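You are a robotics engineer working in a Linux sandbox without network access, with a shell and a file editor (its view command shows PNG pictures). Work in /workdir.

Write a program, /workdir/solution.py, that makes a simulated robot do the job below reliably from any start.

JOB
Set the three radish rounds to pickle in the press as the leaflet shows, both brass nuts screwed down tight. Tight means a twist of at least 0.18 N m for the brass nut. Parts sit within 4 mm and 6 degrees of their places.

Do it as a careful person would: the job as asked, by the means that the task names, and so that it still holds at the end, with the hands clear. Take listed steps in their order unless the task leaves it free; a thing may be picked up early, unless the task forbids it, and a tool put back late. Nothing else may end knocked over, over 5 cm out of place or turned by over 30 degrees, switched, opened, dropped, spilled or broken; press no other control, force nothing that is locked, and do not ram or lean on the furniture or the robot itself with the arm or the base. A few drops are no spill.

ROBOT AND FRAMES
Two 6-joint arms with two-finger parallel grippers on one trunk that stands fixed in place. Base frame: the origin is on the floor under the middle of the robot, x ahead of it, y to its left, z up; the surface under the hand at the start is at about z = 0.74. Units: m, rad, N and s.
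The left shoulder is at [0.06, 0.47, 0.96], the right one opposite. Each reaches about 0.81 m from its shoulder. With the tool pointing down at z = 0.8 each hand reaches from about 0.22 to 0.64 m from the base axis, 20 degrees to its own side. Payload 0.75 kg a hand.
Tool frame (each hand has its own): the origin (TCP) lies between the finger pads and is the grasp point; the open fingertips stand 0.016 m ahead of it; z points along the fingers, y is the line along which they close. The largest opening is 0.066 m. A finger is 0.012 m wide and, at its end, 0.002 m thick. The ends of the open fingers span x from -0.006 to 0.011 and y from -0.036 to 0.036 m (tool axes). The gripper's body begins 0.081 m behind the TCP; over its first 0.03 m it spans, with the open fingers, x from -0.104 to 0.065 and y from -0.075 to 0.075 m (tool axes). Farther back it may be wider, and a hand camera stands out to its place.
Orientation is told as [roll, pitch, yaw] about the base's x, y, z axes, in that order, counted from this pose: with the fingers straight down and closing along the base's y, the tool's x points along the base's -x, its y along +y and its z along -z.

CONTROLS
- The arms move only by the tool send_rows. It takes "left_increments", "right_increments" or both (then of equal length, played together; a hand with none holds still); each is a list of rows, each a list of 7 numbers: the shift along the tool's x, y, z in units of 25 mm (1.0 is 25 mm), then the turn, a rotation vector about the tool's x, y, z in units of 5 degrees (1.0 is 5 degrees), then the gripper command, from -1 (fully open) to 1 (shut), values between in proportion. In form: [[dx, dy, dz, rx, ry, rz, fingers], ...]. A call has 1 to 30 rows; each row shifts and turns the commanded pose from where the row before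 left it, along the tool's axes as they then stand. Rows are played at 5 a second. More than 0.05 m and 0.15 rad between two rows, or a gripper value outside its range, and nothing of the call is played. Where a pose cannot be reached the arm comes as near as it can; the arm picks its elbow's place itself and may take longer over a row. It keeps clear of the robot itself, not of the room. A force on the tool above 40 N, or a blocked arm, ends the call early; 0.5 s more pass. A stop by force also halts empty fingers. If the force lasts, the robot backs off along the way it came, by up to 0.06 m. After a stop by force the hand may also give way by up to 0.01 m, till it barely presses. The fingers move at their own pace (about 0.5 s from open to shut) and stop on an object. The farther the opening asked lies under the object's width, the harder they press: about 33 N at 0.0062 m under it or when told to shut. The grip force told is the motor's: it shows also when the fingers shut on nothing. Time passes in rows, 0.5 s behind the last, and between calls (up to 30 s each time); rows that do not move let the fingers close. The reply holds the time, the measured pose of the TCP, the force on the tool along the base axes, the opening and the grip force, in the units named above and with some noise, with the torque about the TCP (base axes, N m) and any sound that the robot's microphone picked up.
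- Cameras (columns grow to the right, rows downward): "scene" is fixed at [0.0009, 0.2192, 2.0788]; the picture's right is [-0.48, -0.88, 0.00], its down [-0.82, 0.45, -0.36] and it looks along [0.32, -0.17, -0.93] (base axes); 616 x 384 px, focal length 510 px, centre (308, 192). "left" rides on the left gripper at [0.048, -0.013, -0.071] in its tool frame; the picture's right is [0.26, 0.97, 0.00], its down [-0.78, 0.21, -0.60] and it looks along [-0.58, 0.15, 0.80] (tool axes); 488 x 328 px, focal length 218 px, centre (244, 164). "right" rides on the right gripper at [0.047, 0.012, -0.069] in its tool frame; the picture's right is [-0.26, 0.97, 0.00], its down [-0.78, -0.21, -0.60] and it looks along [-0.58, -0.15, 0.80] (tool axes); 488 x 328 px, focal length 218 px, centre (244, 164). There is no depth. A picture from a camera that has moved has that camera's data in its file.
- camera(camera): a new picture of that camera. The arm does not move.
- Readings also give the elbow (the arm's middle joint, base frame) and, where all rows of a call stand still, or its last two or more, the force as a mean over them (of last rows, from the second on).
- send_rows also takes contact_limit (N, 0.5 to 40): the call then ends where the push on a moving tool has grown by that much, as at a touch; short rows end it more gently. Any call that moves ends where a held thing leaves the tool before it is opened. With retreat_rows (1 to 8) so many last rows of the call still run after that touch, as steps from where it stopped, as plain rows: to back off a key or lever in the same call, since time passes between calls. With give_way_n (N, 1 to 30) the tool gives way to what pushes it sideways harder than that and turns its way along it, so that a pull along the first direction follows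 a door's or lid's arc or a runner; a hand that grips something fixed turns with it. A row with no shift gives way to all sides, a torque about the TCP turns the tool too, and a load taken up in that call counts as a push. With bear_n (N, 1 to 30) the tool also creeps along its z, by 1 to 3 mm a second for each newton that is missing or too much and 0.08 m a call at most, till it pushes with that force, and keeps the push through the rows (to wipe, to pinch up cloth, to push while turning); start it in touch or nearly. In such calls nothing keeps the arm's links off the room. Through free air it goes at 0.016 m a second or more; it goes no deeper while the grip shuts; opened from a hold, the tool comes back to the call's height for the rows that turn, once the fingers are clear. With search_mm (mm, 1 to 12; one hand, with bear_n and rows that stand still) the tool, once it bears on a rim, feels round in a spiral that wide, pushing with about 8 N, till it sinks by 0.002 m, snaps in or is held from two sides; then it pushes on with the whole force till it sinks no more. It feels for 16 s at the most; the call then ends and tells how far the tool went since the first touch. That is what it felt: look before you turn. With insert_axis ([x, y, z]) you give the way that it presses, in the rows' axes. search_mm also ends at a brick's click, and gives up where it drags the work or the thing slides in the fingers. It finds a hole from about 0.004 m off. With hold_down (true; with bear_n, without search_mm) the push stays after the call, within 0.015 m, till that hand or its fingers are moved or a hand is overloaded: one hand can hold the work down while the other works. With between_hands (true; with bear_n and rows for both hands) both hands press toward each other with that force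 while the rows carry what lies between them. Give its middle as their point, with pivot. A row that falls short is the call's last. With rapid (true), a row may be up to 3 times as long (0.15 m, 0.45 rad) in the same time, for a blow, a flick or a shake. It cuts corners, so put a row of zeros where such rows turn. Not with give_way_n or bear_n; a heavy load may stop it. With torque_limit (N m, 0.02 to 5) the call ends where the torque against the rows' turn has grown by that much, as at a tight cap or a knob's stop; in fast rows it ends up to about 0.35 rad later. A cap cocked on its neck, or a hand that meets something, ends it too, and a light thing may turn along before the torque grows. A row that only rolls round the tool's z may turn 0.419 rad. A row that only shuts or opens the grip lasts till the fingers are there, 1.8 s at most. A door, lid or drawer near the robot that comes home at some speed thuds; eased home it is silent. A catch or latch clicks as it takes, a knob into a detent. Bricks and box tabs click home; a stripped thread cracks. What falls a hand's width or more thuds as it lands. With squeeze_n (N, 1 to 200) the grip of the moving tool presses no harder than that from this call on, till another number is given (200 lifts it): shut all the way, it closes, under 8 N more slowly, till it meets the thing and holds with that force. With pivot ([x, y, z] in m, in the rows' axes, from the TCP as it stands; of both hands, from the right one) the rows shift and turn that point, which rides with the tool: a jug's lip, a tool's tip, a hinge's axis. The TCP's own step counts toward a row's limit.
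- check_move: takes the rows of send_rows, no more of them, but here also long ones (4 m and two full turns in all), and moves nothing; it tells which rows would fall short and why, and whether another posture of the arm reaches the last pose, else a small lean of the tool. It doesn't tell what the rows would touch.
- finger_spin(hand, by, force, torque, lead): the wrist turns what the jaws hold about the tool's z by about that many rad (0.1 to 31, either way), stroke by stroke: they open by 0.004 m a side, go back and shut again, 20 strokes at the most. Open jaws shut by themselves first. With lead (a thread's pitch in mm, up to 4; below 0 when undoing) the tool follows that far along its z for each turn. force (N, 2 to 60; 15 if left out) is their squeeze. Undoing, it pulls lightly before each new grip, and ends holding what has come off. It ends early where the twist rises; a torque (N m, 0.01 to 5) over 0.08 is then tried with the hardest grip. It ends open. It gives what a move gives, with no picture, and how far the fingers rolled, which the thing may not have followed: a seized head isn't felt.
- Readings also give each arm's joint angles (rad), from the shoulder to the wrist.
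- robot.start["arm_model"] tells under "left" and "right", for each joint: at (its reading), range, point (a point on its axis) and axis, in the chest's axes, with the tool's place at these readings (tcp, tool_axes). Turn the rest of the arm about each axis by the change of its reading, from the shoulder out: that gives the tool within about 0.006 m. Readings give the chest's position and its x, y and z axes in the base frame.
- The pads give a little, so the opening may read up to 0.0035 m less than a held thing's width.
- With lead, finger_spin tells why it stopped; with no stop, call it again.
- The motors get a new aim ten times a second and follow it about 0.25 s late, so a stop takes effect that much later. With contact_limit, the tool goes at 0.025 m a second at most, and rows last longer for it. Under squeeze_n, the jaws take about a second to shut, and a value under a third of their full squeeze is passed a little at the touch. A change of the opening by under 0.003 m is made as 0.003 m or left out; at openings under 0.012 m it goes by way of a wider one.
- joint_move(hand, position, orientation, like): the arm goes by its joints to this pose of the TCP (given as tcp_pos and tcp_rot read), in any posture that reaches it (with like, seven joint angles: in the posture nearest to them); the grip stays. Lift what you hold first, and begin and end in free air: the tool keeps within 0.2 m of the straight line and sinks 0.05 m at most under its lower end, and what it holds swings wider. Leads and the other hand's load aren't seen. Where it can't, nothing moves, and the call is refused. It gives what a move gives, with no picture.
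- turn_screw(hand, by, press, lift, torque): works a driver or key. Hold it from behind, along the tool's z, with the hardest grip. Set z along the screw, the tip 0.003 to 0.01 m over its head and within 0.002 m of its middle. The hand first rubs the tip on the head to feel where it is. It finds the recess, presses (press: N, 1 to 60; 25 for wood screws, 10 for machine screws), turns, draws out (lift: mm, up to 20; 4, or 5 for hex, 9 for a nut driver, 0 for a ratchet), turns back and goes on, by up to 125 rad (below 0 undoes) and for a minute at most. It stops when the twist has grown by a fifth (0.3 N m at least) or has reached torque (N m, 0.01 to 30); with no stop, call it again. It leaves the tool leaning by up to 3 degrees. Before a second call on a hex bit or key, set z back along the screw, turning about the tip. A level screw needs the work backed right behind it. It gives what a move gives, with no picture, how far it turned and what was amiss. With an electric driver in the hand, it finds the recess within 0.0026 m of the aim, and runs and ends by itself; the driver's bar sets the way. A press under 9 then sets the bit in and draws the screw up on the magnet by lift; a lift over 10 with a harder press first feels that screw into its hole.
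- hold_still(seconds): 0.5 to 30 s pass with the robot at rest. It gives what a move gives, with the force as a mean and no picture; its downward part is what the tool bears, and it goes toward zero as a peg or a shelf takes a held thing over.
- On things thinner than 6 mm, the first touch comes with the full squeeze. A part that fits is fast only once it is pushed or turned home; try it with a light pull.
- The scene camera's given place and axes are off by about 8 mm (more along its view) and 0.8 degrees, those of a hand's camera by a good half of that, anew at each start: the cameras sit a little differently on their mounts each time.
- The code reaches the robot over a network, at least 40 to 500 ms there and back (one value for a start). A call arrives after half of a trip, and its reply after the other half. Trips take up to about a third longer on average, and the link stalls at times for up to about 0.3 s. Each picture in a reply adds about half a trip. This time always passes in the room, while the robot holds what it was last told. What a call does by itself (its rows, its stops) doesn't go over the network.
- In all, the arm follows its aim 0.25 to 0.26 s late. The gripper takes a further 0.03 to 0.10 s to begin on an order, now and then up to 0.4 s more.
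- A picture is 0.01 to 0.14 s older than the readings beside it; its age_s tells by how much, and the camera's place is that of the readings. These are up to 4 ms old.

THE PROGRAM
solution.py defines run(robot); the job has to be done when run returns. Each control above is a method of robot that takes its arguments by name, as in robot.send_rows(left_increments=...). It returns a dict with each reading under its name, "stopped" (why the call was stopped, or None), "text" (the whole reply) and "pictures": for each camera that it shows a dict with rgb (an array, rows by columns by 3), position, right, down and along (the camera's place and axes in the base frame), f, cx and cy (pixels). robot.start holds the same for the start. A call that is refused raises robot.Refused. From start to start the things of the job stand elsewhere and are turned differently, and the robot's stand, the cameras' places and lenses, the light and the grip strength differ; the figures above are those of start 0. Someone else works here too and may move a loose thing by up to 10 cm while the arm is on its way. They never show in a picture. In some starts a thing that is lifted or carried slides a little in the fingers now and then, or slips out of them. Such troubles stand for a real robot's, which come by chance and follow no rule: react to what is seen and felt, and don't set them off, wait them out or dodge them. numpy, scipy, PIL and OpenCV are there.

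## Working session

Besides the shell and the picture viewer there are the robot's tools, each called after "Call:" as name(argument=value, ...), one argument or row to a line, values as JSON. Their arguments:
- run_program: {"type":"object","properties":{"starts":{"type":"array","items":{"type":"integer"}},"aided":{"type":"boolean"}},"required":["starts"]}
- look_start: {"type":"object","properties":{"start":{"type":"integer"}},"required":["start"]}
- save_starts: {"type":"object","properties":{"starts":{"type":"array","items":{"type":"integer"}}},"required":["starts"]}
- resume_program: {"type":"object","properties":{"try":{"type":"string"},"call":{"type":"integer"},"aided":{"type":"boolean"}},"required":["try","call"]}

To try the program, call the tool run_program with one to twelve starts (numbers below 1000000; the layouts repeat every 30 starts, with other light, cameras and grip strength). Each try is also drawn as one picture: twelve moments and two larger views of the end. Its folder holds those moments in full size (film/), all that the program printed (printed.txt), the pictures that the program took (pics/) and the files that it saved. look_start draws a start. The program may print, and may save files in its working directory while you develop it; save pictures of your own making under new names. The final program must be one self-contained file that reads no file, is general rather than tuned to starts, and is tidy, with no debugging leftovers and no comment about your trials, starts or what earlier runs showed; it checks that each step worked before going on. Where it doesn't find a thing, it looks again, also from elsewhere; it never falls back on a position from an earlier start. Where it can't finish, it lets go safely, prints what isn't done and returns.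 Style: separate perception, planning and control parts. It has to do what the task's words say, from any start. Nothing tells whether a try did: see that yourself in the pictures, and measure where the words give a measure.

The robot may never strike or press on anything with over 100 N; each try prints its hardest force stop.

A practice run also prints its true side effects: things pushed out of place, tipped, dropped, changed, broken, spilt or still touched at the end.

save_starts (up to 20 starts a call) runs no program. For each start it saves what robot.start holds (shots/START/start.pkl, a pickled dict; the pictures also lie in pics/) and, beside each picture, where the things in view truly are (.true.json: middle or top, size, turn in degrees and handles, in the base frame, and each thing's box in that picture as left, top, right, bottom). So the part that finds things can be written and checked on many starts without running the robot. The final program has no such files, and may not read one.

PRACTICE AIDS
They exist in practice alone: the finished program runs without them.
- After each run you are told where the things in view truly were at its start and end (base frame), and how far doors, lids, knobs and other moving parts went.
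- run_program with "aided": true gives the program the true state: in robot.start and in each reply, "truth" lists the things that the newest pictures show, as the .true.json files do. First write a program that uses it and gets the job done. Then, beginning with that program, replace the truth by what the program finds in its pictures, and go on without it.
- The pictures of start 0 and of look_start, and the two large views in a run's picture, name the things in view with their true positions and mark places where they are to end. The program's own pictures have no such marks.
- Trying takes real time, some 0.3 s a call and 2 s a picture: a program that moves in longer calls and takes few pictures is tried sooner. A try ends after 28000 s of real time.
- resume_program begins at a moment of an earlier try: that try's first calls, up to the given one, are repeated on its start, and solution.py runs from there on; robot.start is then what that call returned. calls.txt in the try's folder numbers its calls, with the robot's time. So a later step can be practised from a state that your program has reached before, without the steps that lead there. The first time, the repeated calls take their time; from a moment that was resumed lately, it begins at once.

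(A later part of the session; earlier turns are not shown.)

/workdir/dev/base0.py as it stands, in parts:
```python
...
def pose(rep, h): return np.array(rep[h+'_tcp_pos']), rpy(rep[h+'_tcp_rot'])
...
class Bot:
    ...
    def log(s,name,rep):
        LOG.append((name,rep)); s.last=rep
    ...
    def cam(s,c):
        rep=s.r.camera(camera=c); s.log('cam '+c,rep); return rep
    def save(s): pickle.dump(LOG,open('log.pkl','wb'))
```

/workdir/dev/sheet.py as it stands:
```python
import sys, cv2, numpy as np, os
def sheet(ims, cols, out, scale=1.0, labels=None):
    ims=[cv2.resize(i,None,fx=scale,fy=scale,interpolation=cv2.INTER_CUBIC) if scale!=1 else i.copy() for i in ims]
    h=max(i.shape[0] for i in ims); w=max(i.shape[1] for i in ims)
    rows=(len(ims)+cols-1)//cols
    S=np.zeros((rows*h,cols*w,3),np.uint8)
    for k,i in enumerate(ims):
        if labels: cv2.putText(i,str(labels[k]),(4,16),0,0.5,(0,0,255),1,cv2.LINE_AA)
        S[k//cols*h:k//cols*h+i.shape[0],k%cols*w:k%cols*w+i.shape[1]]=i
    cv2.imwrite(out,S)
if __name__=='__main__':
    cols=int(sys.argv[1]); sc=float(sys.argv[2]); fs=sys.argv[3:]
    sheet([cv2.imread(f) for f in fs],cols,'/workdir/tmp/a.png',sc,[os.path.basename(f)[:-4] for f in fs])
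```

View /workdir/tmp/a.png

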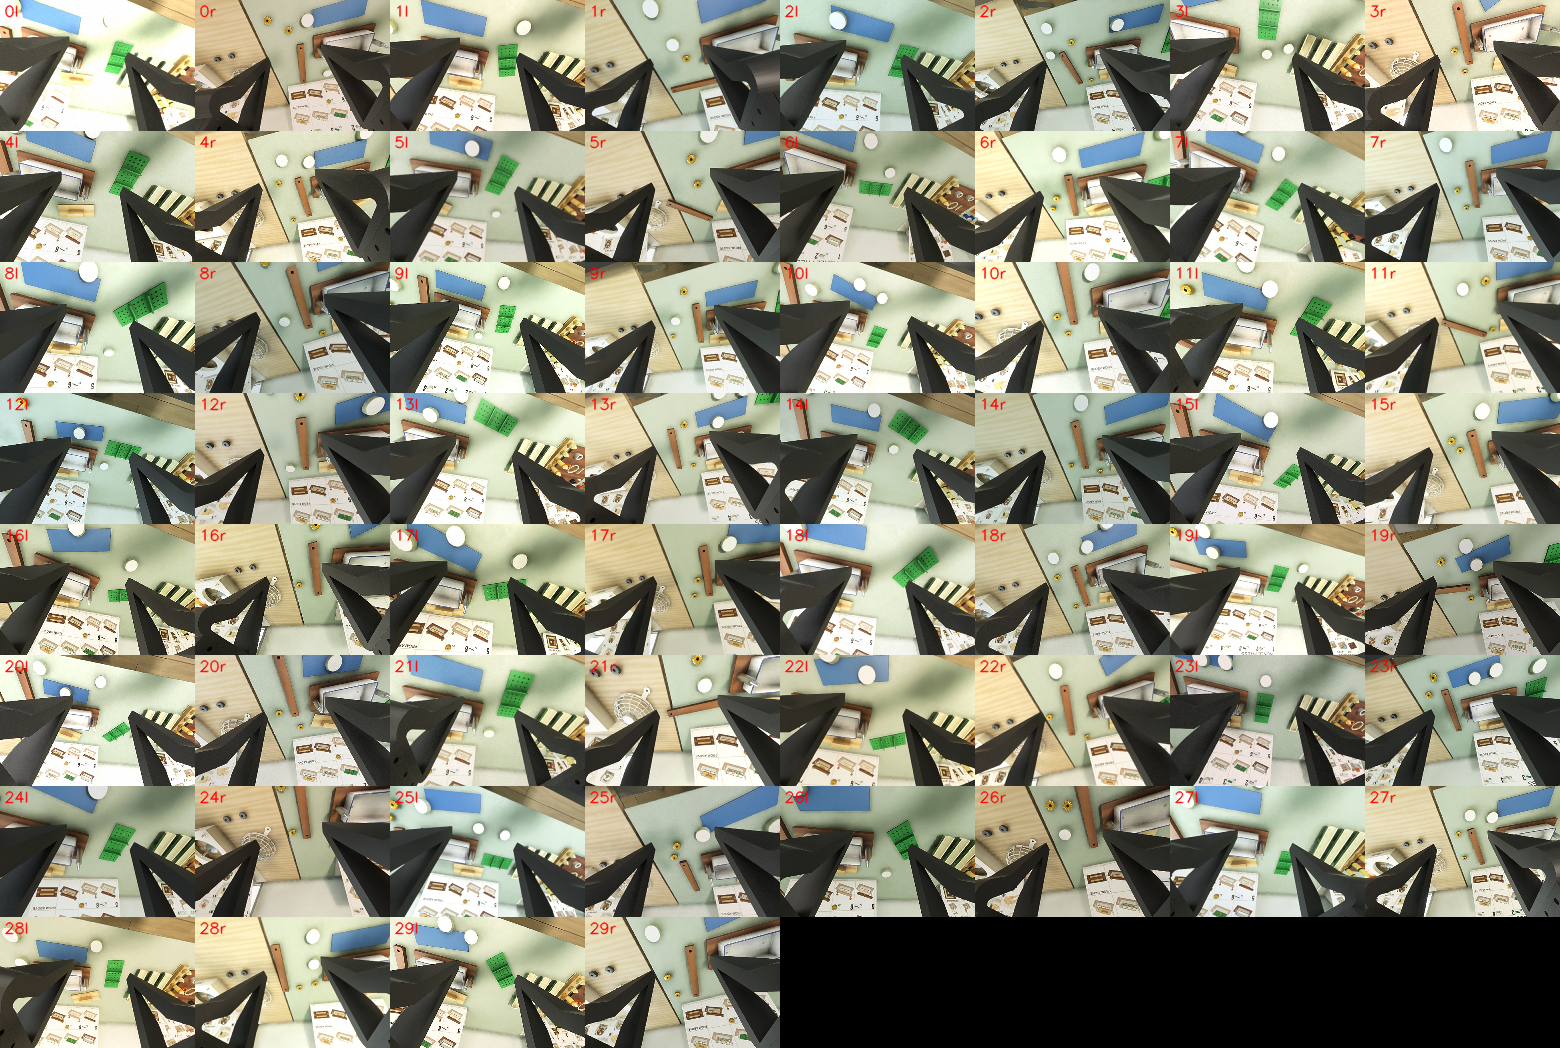

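```bash
cd /workdir && cat > dev/kin0.py <<'EOF'
import numpy as np
from scipy.spatial.transform import Rotation as Rot
SIDE={'left':-1.0,'right':1.0}
def rx(a): c,s=np.cos(a),np.sin(a); return np.array([[1,0,0],[0,c,-s],[0,s,c]])
def ry(a): c,s=np.cos(a),np.sin(a); return np.array([[c,0,s],[0,1,0],[-s,0,c]])
def rz(a): c,s=np.cos(a),np.sin(a); return np.array([[c,-s,0],[s,c,0],[0,0,1]])
def shoulder(h): return np.array([0.06,-0.47*SIDE[h],0.96])
def fk(h,q):
    s=SIDE[h]
    R=rz(s*q[0])@ry(q[1]); p=shoulder(h)+R@[0.06,0,0.3]
    R=R@ry(q[2]); p=p+R@[0,0,0.3]
    R=R@rz(s*q[3])@ry(q[4])@rz(s*q[5])
    return p+R@[0,0,0.2],R
L1=np.hypot(.06,.3); A1=np.arctan2(.06,.3)
def ik(h,p,R):
    s=SIDE[h]
    w=p-0.2*R[:,2]-shoulder(h)
    r=np.hypot(w[0],w[1]); d=np.linalg.norm(w)
    c=(d*d-L1*L1-0.09)/(2*L1*0.3)
    if abs(c)>1: return None
    b=np.arccos(c)
    q1=np.arctan2(w[1],w[0]); q2=np.arctan2(r,w[2])-np.arctan2(0.3*np.sin(b),L1+0.3*np.cos(b))-A1; q3=b+A1
    M=(rz(q1)@ry(q2+q3)).T@R
    q5=np.arccos(np.clip(M[2,2],-1,1)); q4=np.arctan2(M[1,2],M[0,2]); q6=np.arctan2(M[2,1],-M[2,0])
    return np.array([s*q1,q2,q3,s*q4,q5,s*q6])
def q6(rep,h): return np.array(rep[h+'_joint angles'])[[0,1,3,4,5,6]]
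EOF
python3 -c "
import sys; sys.path.insert(0,'dev')
from kin0 import *; from base0 import *
L=pickle.load(open('runs/004_start0/log.pkl','rb'))
for n,r in L[:14]:
    if n.startswith('cam'): continue
    for h in ('left','right'):
        p,R=fk(h,q6(r,h)); pm,Rm=pose(r,h)
        print(h,np.round((p-pm)*1e3,1),np.round(np.degrees(Rot.from_matrix(R@Rm.T).as_rotvec()),2), np.round(ik(h,pm,Rm)-q6(r,h),3))
"
python3 - <<'EOF'
import json,numpy as np
for s in range(30):
    t=json.load(open(f'/workdir/shots/{s}/pics/000_scene.true.json'))['things']
    g=lambda n:[x for x in t if x['name']==n]
    tub=g('press tub')[0]; c=np.array(tub['centre'][:2]); a=np.radians(tub['yaw']); u=np.array([np.cos(a),np.sin(a)]); u*=np.sign(u[1])
    D=lambda p:(np.hypot(p[0]-.06,p[1]-.47),np.hypot(p[0]-.06,p[1]+.47))
    f=lambda p:'%.2f/%.2f'%D(p)
    print(s,'postL',f(c+.107*u),'postR',f(c-.107*u),'mid',f(c),'plate',f(g('pressing plate')[0]['centre']),'nuts',[round(min(D(x['centre'])),2) for x in g('brass nut')],'rad',[round(min(D(x['centre'])),2) for x in g('radish round')],'chute',[x['centre'][:2] for x in g('noodle chute')][:1])
EOF
```

```text
left [ 0.  -0.3 -0.2] [0.   0.07 0.01] [-0.    -0.002  0.002 -0.001 -0.001 -0.   ]
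right [0.7 0.2 0.1] [ 0.05 -0.02 -0.01] [ 0.001 -0.002  0.003 -0.    -0.     0.001]
left [ 0.8 -0.5 -0. ] [-0.04 -0.09 -0.08] [-0.001 -0.002  0.001 -0.     0.002  0.001]
right [0.5 0.1 0.1] [ 0.05  0.05 -0.01] [ 0.001 -0.002  0.003 -0.001 -0.001  0.001]
left [ 0.7 -0.2 -0.1] [ 0.03 -0.04  0.03] [-0.001 -0.002  0.002  0.001  0.001 -0.001]
right [ 0.   0.3 -0.3] [0.06 0.1  0.07] [-0.    -0.001  0.    -0.002 -0.     0.001]
left [ 0.7  0.  -0.2] [ 0.06  0.07 -0.03] [ 0.    -0.003  0.002  0.001 -0.     0.001]
right [-0.1  0.5 -1.4] [-0.03  0.08  0.08] [-0.    -0.008  0.011 -0.001 -0.004  0.001]
left [ 0.7  0.  -0.1] [ 0.06 -0.04 -0.03] [-0.    -0.002  0.002  0.001  0.001  0.   ]
right [-0.2  0.2 -0.7] [-0.06  0.06  0.14] [-0.    -0.008  0.014 -0.    -0.007  0.002]
left [ 0.7 -0.3  0.1] [-0.05 -0.01 -0.01] [ 0.    -0.002  0.002 -0.001  0.001  0.   ]
right [ 0.1  0.5 -0.3] [-0.05  0.07  0.06] [ 0.    -0.003  0.003 -0.001 -0.002  0.002]
left [ 0.3 -0.3 -0.5] [-0.02  0.1  -0.12] [-0.    -0.003  0.    -0.001  0.001  0.002]
right [ 0.4  0.3 -0.4] [0.03 0.03 0.1 ] [ 0.    -0.002  0.002 -0.001 -0.     0.002]
left [ 0.3 -0.3  0.1] [-0.05 -0.01 -0.12] [-0.    -0.001  0.001 -0.001  0.     0.002]
right [ 0.2  0.1 -0.9] [-0.03  0.11 -0.02] [ 0.    -0.003  0.002 -0.001 -0.001  0.   ]
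0 postL 0.58/0.72 postR 0.73/0.56 mid 0.65/0.63 plate 0.69/0.82 nuts [np.float64(0.32), np.float64(0.41)] rad [np.float64(0.44), np.float64(0.72), np.float64(0.39)] chute [[0.497, 0.348]]
1 postL 0.59/0.72 postR 0.75/0.56 mid 0.67/0.63 plate 0.74/0.78 nuts [np.float64(0.47), np.float64(0.52)] rad [np.float64(0.39), np.float64(0.33), np.float64(0.44)] chute [[0.497, 0.348]]
2 postL 0.59/0.72 postR 0.74/0.56 mid 0.66/0.64 plate 0.74/0.74 nuts [np.float64(0.43), np.float64(0.69)] rad [np.float64(0.31), np.float64(0.41), np.float64(0.56)] chute [[0.497, 0.348]]
3 postL 0.61/0.61 postR 0.79/0.47 mid 0.70/0.53 plate 0.78/0.68 nuts [np.float64(0.45), np.float64(0.58)] rad [np.float64(0.44), np.float64(0.53), np.float64(0.47)] chute [[0.447, 0.298]]
4 postL 0.51/0.78 postR 0.67/0.62 mid 0.59/0.69 plate 0.65/0.86 nuts [np.float64(0.46), np.float64(0.69)] rad [np.float64(0.41), np.float64(0.42), np.float64(0.52)] chute [[0.497, 0.448]]
5 postL 0.49/0.82 postR 0.63/0.65 mid 0.55/0.73 plate 0.71/0.77 nuts [np.float64(0.55), np.float64(0.48)] rad [np.float64(0.4), np.float64(0.59), np.float64(0.5)] chute [[0.497, 0.498]]
6 postL 0.59/0.70 postR 0.75/0.55 mid 0.66/0.62 plate 0.78/0.70 nuts [np.float64(0.5), np.float64(0.55)] rad [np.float64(0.44), np.float64(0.39), np.float64(0.45)] chute [[0.497, 0.348]]
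7 postL 0.53/0.76 postR 0.68/0.59 mid 0.60/0.67 plate 0.66/0.86 nuts [np.float64(0.62), np.float64(0.51)] rad [np.float64(0.37), np.float64(0.46), np.float64(0.37)] chute [[0.497, 0.448]]
8 postL 0.60/0.69 postR 0.75/0.53 mid 0.67/0.60 plate 0.75/0.72 nuts [np.float64(0.31), np.float64(0.66)] rad [np.float64(0.51), np.float64(0.63), np.float64(0.49)] chute [[0.497, 0.348]]
9 postL 0.51/0.79 postR 0.64/0.62 mid 0.57/0.70 plate 0.70/0.77 nuts [np.float64(0.54), np.float64(0.44)] rad [np.float64(0.61), np.float64(0.34), np.float64(0.47)] chute []
10 postL 0.62/0.66 postR 0.79/0.52 mid 0.70/0.59 plate 0.80/0.67 nuts [np.float64(0.47), np.float64(0.57)] rad [np.float64(0.48), np.float64(0.53), np.float64(0.43)] chute []
11 postL 0.57/0.73 postR 0.73/0.57 mid 0.65/0.65 plate 0.76/0.72 nuts [np.float64(0.46), np.float64(0.67)] rad [np.float64(0.53), np.float64(0.49), np.float64(0.41)] chute [[0.497, 0.348]]
12 postL 0.59/0.70 postR 0.75/0.55 mid 0.66/0.62 plate 0.77/0.69 nuts [np.float64(0.29), np.float64(0.36)] rad [np.float64(0.56), np.float64(0.56), np.float64(0.58)] chute []
13 postL 0.60/0.71 postR 0.75/0.55 mid 0.67/0.63 plate 0.77/0.72 nuts [np.float64(0.42), np.float64(0.62)] rad [np.float64(0.5), np.float64(0.49), np.float64(0.54)] chute [[0.497, 0.348]]
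14 postL 0.55/0.77 postR 0.69/0.61 mid 0.61/0.69 plate 0.69/0.78 nuts [np.float64(0.71), np.float64(0.57)] rad [np.float64(0.44), np.float64(0.43), np.float64(0.44)] chute []
15 postL 0.55/0.76 postR 0.69/0.59 mid 0.61/0.67 plate 0.69/0.82 nuts [np.float64(0.47), np.float64(0.42)] rad [np.float64(0.43), np.float64(0.41), np.float64(0.47)] chute [[0.497, 0.448]]
16 postL 0.57/0.76 postR 0.70/0.58 mid 0.63/0.67 plate 0.73/0.75 nuts [np.float64(0.55), np.float64(0.43)] rad [np.float64(0.47), np.float64(0.38), np.float64(0.5)] chute [[0.497, 0.448]]
17 postL 0.62/0.69 postR 0.77/0.54 mid 0.69/0.61 plate 0.75/0.72 nuts [np.float64(0.57), np.float64(0.5)] rad [np.float64(0.54), np.float64(0.41), np.float64(0.47)] chute [[0.497, 0.348]]
18 postL 0.59/0.68 postR 0.76/0.54 mid 0.67/0.60 plate 0.80/0.73 nuts [np.float64(0.43), np.float64(0.63)] rad [np.float64(0.44), np.float64(0.35), np.float64(0.46)] chute [[0.497, 0.348]]
19 postL 0.57/0.83 postR 0.69/0.67 mid 0.62/0.75 plate 0.74/0.83 nuts [np.float64(0.67), np.float64(0.45)] rad [np.float64(0.37), np.float64(0.57), np.float64(0.51)] chute []
20 postL 0.59/0.70 postR 0.75/0.55 mid 0.66/0.62 plate 0.79/0.70 nuts [np.float64(0.5), np.float64(0.63)] rad [np.float64(0.47), np.float64(0.51), np.float64(0.39)] chute []
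21 postL 0.62/0.66 postR 0.79/0.52 mid 0.70/0.59 plate 0.80/0.68 nuts [np.float64(0.41), np.float64(0.4)] rad [np.float64(0.63), np.float64(0.45), np.float64(0.49)] chute [[0.497, 0.298]]
22 postL 0.59/0.70 postR 0.75/0.55 mid 0.66/0.62 plate 0.74/0.73 nuts [np.float64(0.44), np.float64(0.65)] rad [np.float64(0.5), np.float64(0.49), np.float64(0.35)] chute [[0.497, 0.348]]
23 postL 0.53/0.70 postR 0.69/0.54 mid 0.61/0.62 plate 0.68/0.71 nuts [np.float64(0.35), np.float64(0.34)] rad [np.float64(0.39), np.float64(0.5), np.float64(0.49)] chute [[0.447, 0.398]]
24 postL 0.62/0.69 postR 0.76/0.52 mid 0.69/0.60 plate 0.81/0.69 nuts [np.float64(0.5), np.float64(0.34)] rad [np.float64(0.47), np.float64(0.43), np.float64(0.44)] chute [[0.497, 0.348]]
25 postL 0.53/0.79 postR 0.69/0.63 mid 0.61/0.71 plate 0.65/0.88 nuts [np.float64(0.47), np.float64(0.5)] rad [np.float64(0.44), np.float64(0.37), np.float64(0.53)] chute []
26 postL 0.59/0.69 postR 0.76/0.55 mid 0.67/0.61 plate 0.76/0.70 nuts [np.float64(0.38), np.float64(0.41)] rad [np.float64(0.64), np.float64(0.44), np.float64(0.48)] chute [[0.497, 0.348]]
27 postL 0.53/0.81 postR 0.67/0.64 mid 0.59/0.72 plate 0.69/0.82 nuts [np.float64(0.59), np.float64(0.46)] rad [np.float64(0.53), np.float64(0.4), np.float64(0.44)] chute [[0.497, 0.448]]
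28 postL 0.58/0.76 postR 0.73/0.61 mid 0.65/0.68 plate 0.71/0.87 nuts [np.float64(0.61), np.float64(0.63)] rad [np.float64(0.45), np.float64(0.54), np.float64(0.45)] chute [[0.547, 0.398]]
29 postL 0.58/0.70 postR 0.74/0.55 mid 0.65/0.62 plate 0.74/0.74 nuts [np.float64(0.5), np.float64(0.61)] rad [np.float64(0.49), np.float64(0.35), np.float64(0.51)] chute [[0.497, 0.348]]
```

```bash
cd /workdir && cat >> dev/kin0.py <<'EOF'
def ori(yaw,lean=0,az=0):
    """yaw about vertical, then lean the fingers toward azimuth az (degrees)"""
    a=np.radians(az)
    return Rot.from_rotvec(np.radians(lean)*np.array([np.sin(a),-np.cos(a),0])).as_matrix()@rz(np.radians(yaw))@np.diag([-1.,1,-1])
def azim(h,p): d=np.array(p)-shoulder(h); return np.degrees(np.arctan2(d[1],d[0]))
def ok(h,p,R):
    q=ik(h,np.array(p,float),R)
    return q is not None and q[1]<1.15 and q[2]>0.28 and abs(q[5])<3 and q[4]<2.15
EOF
cat dev/base0.py dev/kin0.py > solution.py; cat >> solution.py <<'EOF'
def run(robot):
    b=Bot(robot)
    def go(h,p,R,**k):
        if not ok(h,p,R): print('skip',h,p); return False
        b.go(h,p,R,**k); return True
    try:
        go('left',[0.30,0.30,1.02],ori(0))
        go('right',[0.33,-0.10,1.0],ori(0))
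        go('left',[0.30,0.08,1.02],ori(-90,54,-90)); b.cam('left')
        for yaw in (0,45,90,135,180):
            go('right',[0.33,-0.10,1.0],ori(yaw)); b.cam('left')
        b.cam('scene')
        go('right',[0.33,-0.10,1.0],ori(90),g=1); b.go('right',[0.33,-0.10,1.0],ori(90)); b.cam('left'); b.cam('right')
        for g in (0.75,0.5,0.25,0,-0.25,-0.5,-0.75,-1):
            go('right',[0.33,-0.10,1.0],ori(90),g=g); b.cam('right')
        go('right',[0.33,-0.10,1.0],ori(0))
        go('left',[0.30,0.40,1.02],ori(0))
        b.cam('scene')
        for p,R in (([0.46,-0.08,0.93],ori(0,0)),([0.47,-0.11,0.89],ori(0,0)),([0.51,-0.107,0.885],ori(0,0)),([0.51,-0.107,0.885],ori(45,0)),([0.51,-0.107,0.885],ori(90,0)),([0.51,-0.107,0.885],ori(135,0)),([0.51,-0.107,0.885],ori(180,0)),
                    ([0.53,-0.02,0.89],ori(180,25,45)),([0.53,-0.02,0.92],ori(135,25,45)),([0.53,-0.02,0.89],ori(90,25,45)),([0.51,-0.02,0.89],ori(45,20,45)),([0.51,-0.02,0.89],ori(0,20,45)),([0.51,-0.02,0.89],ori(-45,20,45)),([0.51,-0.02,0.89],ori(-90,20,45)),
                    ([0.43,-0.02,0.89],ori(0,10,0)),([0.40,-0.107,0.86],ori(0,20,0)),([0.48,-0.18,0.86],ori(90,20,90)),([0.56,-0.15,0.86],ori(90,20,45)),([0.60,-0.12,0.84],ori(90,25,35)),([0.62,-0.17,0.80],ori(45,20,30)),([0.57,-0.25,0.82],ori(0,0,30)),([0.42,-0.18,0.80],ori(0,0,30)),([0.40,-0.17,0.785],ori(0,0,30)),([0.41,-0.26,0.79],ori(0,0,30))):
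            if go('right',p,R): b.cam('right')
        go('right',[0.35,-0.3,0.95],ori(0))
        # dead band
        for ax in range(3):
            for d in (2,4,6,8,12,16,12,8,4,0,-4,-8,-12,-8,-4,0):
                p=np.array([0.35,-0.3,0.95]); p[ax]+=d/1000; go('right',p,ori(0))
        b.cam('right')
    finally:
        b.save()
EOF
```

```text
(no output)
```

Call:
run_program(
  starts=[11],
  aided=true,
)

```text
start 11: the program ran to its end; ended at 154 s after 136 calls; force stops 0; side effects: none; picture: runs/005_start11/film.png
truly, at the start (base frame, m): radish round middle [0.298, 0.001, 0.751], turned -2.0 degrees; radish round middle [0.349, 0.075, 0.755], turned -117.0 degrees; radish round middle [0.41, -0.258, 0.751], turned 70.0 degrees; press tub middle [0.505, 0.002, 0.799], turned -91.0 degrees; drain grid middle [0.431, 0.252, 0.751], turned 173.0 degrees; pressing plate middle [0.635, -0.029, 0.76], turned -92.0 degrees; cross bar middle [0.604, -0.293, 0.748], turned 55.0 degrees; brass nut middle [0.404, -0.165, 0.749], turned -68.0 degrees; brass nut middle [0.643, -0.15, 0.749], turned 0.0 degrees; small cutting board middle [0.386, -0.022, 0.743], turned -93.0 degrees; noodle chute middle [0.497, 0.348, 0.764], turned 180.0 degrees; thumb nut middle [0.437, -0.53, 0.75], turned -90.0 degrees; noodle chute middle [0.497, 0.418, 0.764], turned 180.0 degrees
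truly, at the end (base frame, m): radish round middle [0.298, 0.001, 0.751], turned -2.0 degrees; radish round middle [0.349, 0.075, 0.755], turned -117.0 degrees; radish round middle [0.41, -0.258, 0.751], turned 70.0 degrees; press tub middle [0.505, 0.002, 0.799], turned -91.0 degrees; drain grid middle [0.431, 0.252, 0.751], turned 173.0 degrees; pressing plate middle [0.635, -0.029, 0.76], turned -92.0 degrees; cross bar middle [0.604, -0.293, 0.748], turned 55.0 degrees; brass nut middle [0.404, -0.165, 0.749], turned -68.0 degrees; brass nut middle [0.643, -0.15, 0.749], turned 0.0 degrees; thumb nut middle [0.437, -0.53, 0.75], turned -90.0 degrees; noodle chute middle [0.497, 0.418, 0.764], turned 180.0 degrees; noodle chute middle [0.497, 0.348, 0.764], turned 180.0 degrees; noodle chute middle [0.497, 0.488, 0.764], turned 180.0 degrees; small cutting board middle [0.386, -0.022, 0.743], turned -93.0 degrees; tall post middle [0.547, 0.562, 0.811], turned -90.0 degrees; thumb nut middle [0.437, -0.61, 0.75], turned -90.0 degrees
23] F [3.0, 2.0, -0.2] op 0.066 None []
right t 132.5 cmd [ 0.35  -0.308  0.95 ] err [ 0.7  3.  -0.2] [-0.    0.29  0.23] F [2.7, 2.4, -0.4] op 0.066 None []
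right t 133.5 cmd [ 0.35  -0.312  0.95 ] err [1.6 2.8 0.3] [0.11 0.23 0.11] F [2.9, 1.6, 0.2] op 0.066 None []
right t 134.5 cmd [ 0.35  -0.308  0.95 ] err [ 1.5 -1.3  0.3] [0.11 0.23 0.11] F [1.5, -0.3, 0.4] op 0.066 None []
right t 135.6 cmd [ 0.35  -0.304  0.95 ] err [-0.1 -2.5  0.3] [ 0.11  0.23 -0.  ] F [-1.6, -2.5, -0.2] op 0.066 None []
right t 136.6 cmd [ 0.35 -0.3   0.95] err [-0.9 -2.8  0.7] [0.11 0.23 0.11] F [-3.4, -2.4, -0.6] op 0.066 None []
right t 137.6 cmd [ 0.35  -0.3    0.952] err [-1.2 -2.9 -0.9] [-0.    0.4   0.11] F [-2.3, -1.5, -0.6] op 0.066 None []
right t 138.6 cmd [ 0.35  -0.3    0.954] err [-1.4 -3.1 -1.9] [-0.11  0.57  0.06] F [-1.9, -1.6, -1.7] op 0.066 None []
right t 139.6 cmd [ 0.35  -0.3    0.956] err [-1.4 -2.9 -2.4] [-0.23  0.69  0.06] F [-1.3, -1.4, -1.8] op 0.066 None []
right t 140.7 cmd [ 0.35  -0.3    0.958] err [-0.9 -2.6 -2.5] [-0.23  0.69  0.06] F [-1.9, 0.2, -2.1] op 0.066 None []
right t 141.7 cmd [ 0.35  -0.3    0.962] err [-1.3 -2.6 -4.2] [-0.4   1.03  0.12] F [-0.7, -1.0, -2.7] op 0.066 None []
right t 142.7 cmd [ 0.35  -0.3    0.966] err [-1.  -2.5 -5.3] [-0.4   1.09  0.12] F [-0.2, 0.7, -3.0] op 0.066 None []
right t 143.7 cmd [ 0.35  -0.3    0.962] err [ 0.7 -1.2 -1.2] [-0.12  0.52  0.12] F [1.2, -0.3, -0.4] op 0.066 None []
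right t 144.7 cmd [ 0.35  -0.3    0.958] err [ 2.8 -0.4  2.3] [ 0.23 -0.06  0.11] F [1.5, 0.5, 1.0] op 0.066 None []
right t 145.7 cmd [ 0.35  -0.3    0.954] err [ 2.9 -0.1  4.2] [ 0.4  -0.29  0.12] F [0.9, 0.9, 1.5] op 0.066 None []
right t 146.8 cmd [ 0.35 -0.3   0.95] err [3.4 0.1 6. ] [ 0.46 -0.52  0.12] F [0.9, -0.1, 2.0] op 0.066 None []
right t 147.8 cmd [ 0.35  -0.3    0.946] err [3.1 0.  6.1] [ 0.46 -0.52  0.12] F [0.7, -0.8, 1.3] op 0.066 None []
right t 148.8 cmd [ 0.35  -0.3    0.942] err [ 2.5 -0.3  5.3] [ 0.46 -0.4   0.12] F [0.9, -0.1, 1.0] op 0.066 None []
right t 149.9 cmd [ 0.35  -0.3    0.938] err [3.1 0.2 5.4] [ 0.46 -0.52  0.12] F [-0.3, 0.6, 2.1] op 0.066 None []
right t 150.9 cmd [ 0.35  -0.3    0.942] err [ 1.5 -0.9  1.4] [0.23 0.   0.11] F [-0.3, 0.5, 0.0] op 0.066 None []
right t 151.9 cmd [ 0.35  -0.3    0.946] err [-1.1 -2.4 -2.6] [-0.17  0.69  0.12] F [-0.2, -0.9, -1.2] op 0.066 None []
right t 152.9 cmd [ 0.35 -0.3   0.95] err [-1.4 -2.3 -4.8] [-0.4   0.97  0.12] F [0.5, -0.6, -1.8] op 0.066 None []
```

```bash
cd /workdir/runs/005_start11/pics; ls *.png | tr '\n' ' '; grep -c . ../printed.txt; grep skip ../printed.txt; python3 /workdir/dev/sheet.py 3 1 $(ls *left.png | sed -n '2,8p') $(ls *right.png | sed -n '2p;6p')
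```

```text
000_left.png 000_right.png 000_scene.png 005_left.png 007_left.png 009_left.png 012_left.png 014_left.png 016_left.png 018_scene.png 021_left.png 022_right.png 025_right.png 027_right.png 029_right.png 032_right.png 034_right.png 036_right.png 039_right.png 041_right.png 045_scene.png 047_right.png 049_right.png 052_right.png 054_right.png 056_right.png 059_right.png 061_right.png 064_right.png 066_right.png 069_right.png 071_right.png 074_right.png 076_right.png 078_right.png 081_right.png 084_right.png 086_right.png 089_right.png 091_right.png 093_right.png 096_right.png 098_right.png 100_right.png 103_right.png 160_right.png 93
```

View /workdir/tmp/a.png

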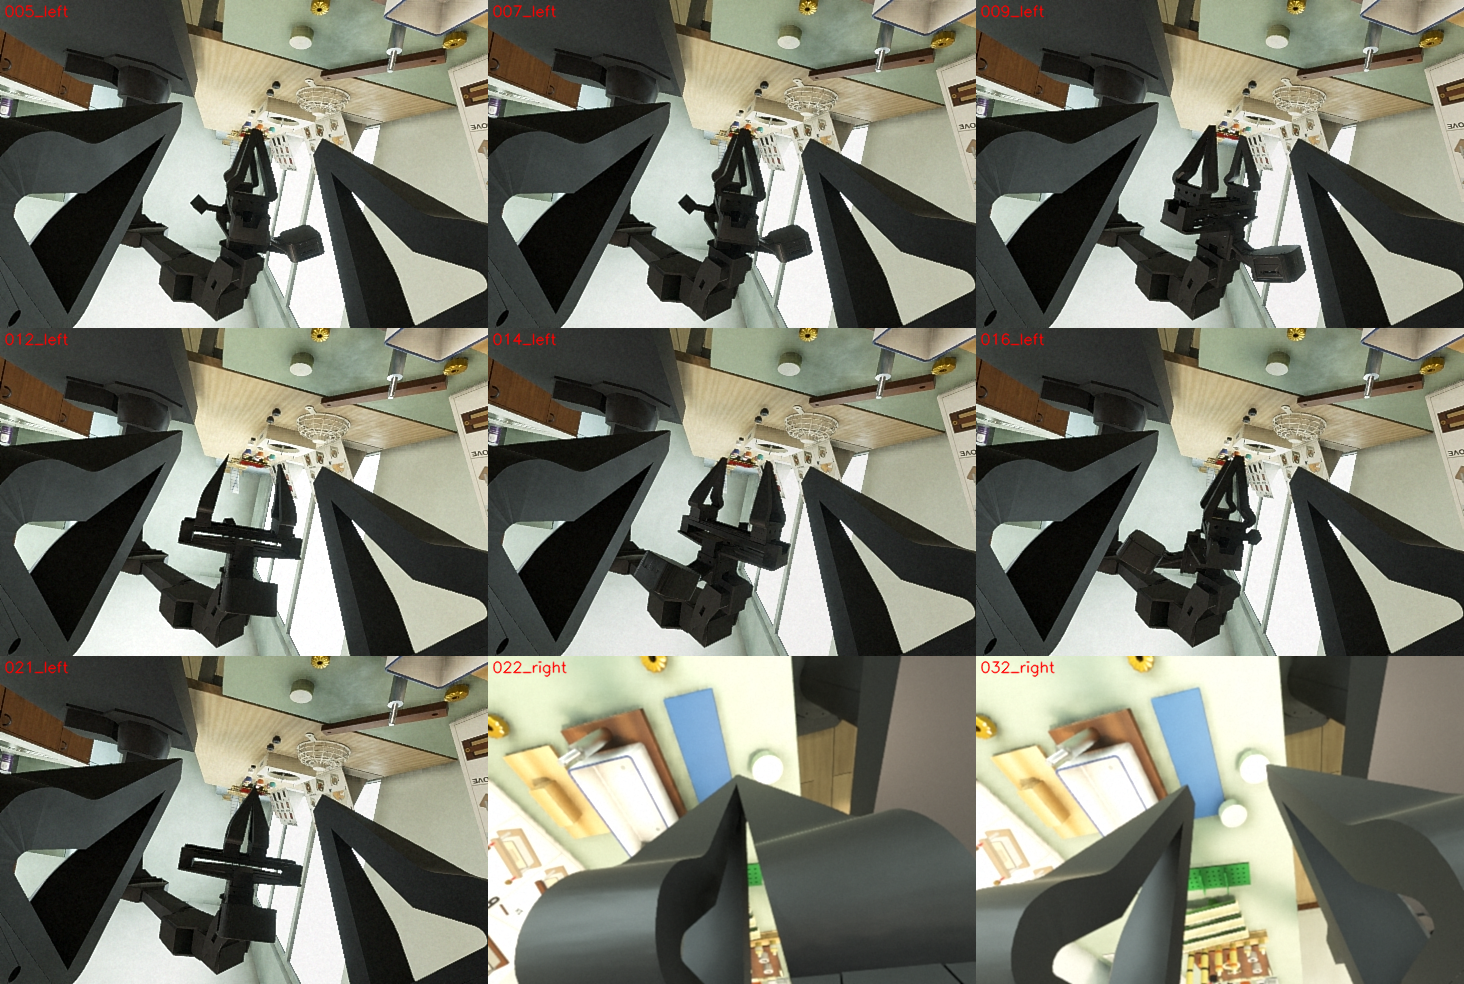

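```bash
cd /workdir && cat > dev/data.py <<'EOF'
import sys; sys.path.insert(0,'/workdir/dev')
import pickle, numpy as np, cv2
from kin0 import *; from base0 import rpy, pose
from sheet import sheet
def shots(run):
    L=pickle.load(open(f'/workdir/runs/{run}/log.pkl','rb')); out=[]; last=None
    for n,r in L:
        if 't' in r: last=r
        for c,p in r['pictures'].items(): out.append(dict(cam=c,pic=p,rep=last,truth=r.get('truth')))
    return out
def camR(p):
    M=np.c_[p['right'],p['down'],p['along']]; u,_,v=np.linalg.svd(M); return u@v
def proj(p,X):
    c=(np.asarray(X)-p['position'])@camR(p); return c[...,:2]/c[...,2:]*p['f']+[p['cx'],p['cy']]
EOF
python3 -c "
import sys; sys.path.insert(0,'dev')
from data import *
S=[s for s in shots('005_start11') if s['cam']=='left'][1:]
ims=[]
for k,ax in ((1,0),(3,1),(5,0)):
    s=S[k]; p,R=pose(s['rep'],'right')
    a,z=np.meshgrid(np.arange(-130,110,0.5)/1e3,np.arange(-230,40,0.5)/1e3)
    X=p+a[...,None]*R[:,ax]+z[...,None]*R[:,2]
    uv=proj(s['pic'],X).astype(np.float32)
    im=cv2.remap(s['pic']['rgb'][:,:,::-1].copy(),uv[...,0],uv[...,1],cv2.INTER_CUBIC)
    im=(255*(im/255.)**0.55).astype(np.uint8)
    for v in range(-120,110,20): cv2.line(im,((v+130)*2,0),((v+130)*2,540),(0,0,255) if v==0 else (255,160,0),1); cv2.putText(im,str(v),((v+130)*2,535),0,0.35,(0,0,255))
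    for v in range(-220,40,20): cv2.line(im,(0,(v+230)*2),(480,(v+230)*2),(0,0,255) if v==0 else (255,160,0),1); cv2.putText(im,str(v),(0,(v+230)*2),0,0.35,(0,0,255))
    ims.append(im)
sheet(ims,3,'tmp/b.png')
"; cd runs/005_start11/pics;  python3 /workdir/dev/sheet.py 3 1 047_right.png 049_right.png 052_right.png 056_right.png 061_right.png 064_right.png 069_right.png 071_right.png 084_right.png 091_right.png 096_right.png 100_right.png
```

```text
(no output)
```

View /workdir/tmp/b.png

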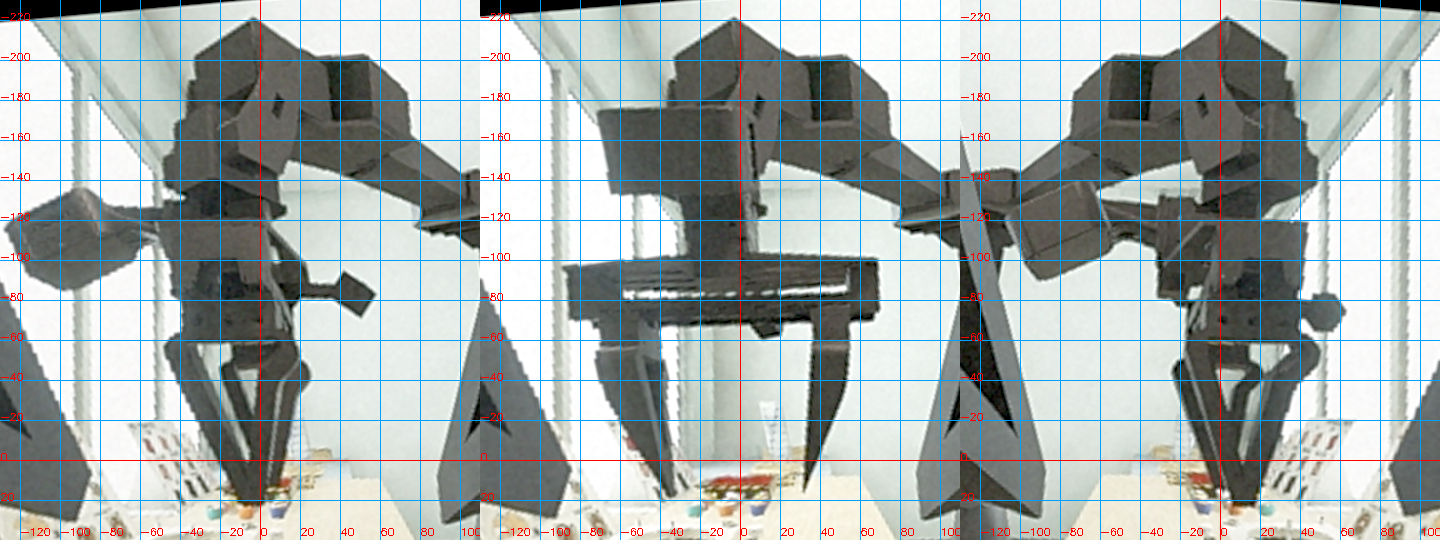

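View /workdir/tmp/a.png

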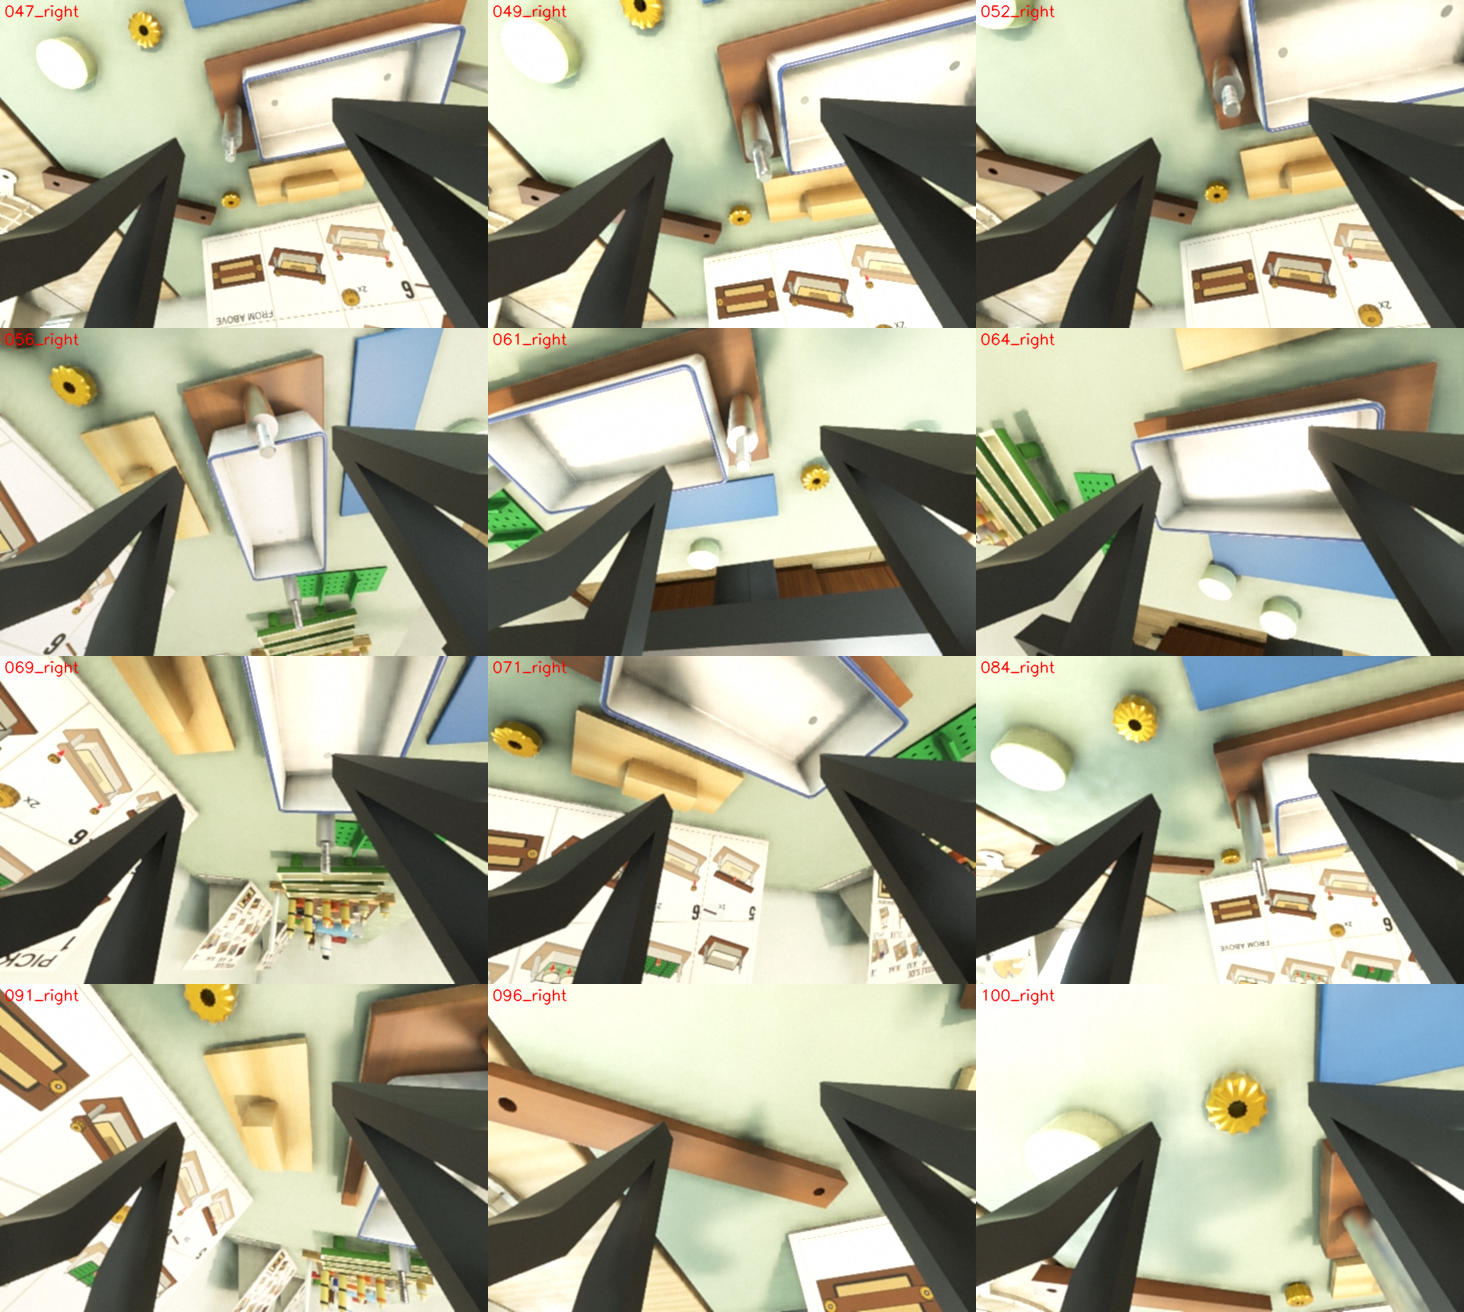

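```bash
cd /workdir && python3 -c "
import sys; sys.path.insert(0,'dev')
from data import *
g=lambda r,n:cv2.imread(f'runs/{r}/pics/{n}.png')
a='005_start11';b='004_start0'
c=[g(a,'052_right')[20:150,200:330],g(a,'084_right')[130:260,220:350],g(a,'100_right')[55:185,195:325],g(b,'014_right')[50:180,240:370],g(a,'056_right')[30:160,200:330],g(a,'021_left')[0:130,340:470]]
sheet(c,3,'tmp/a.png',3.6)
"
```

```text
(no output)
```

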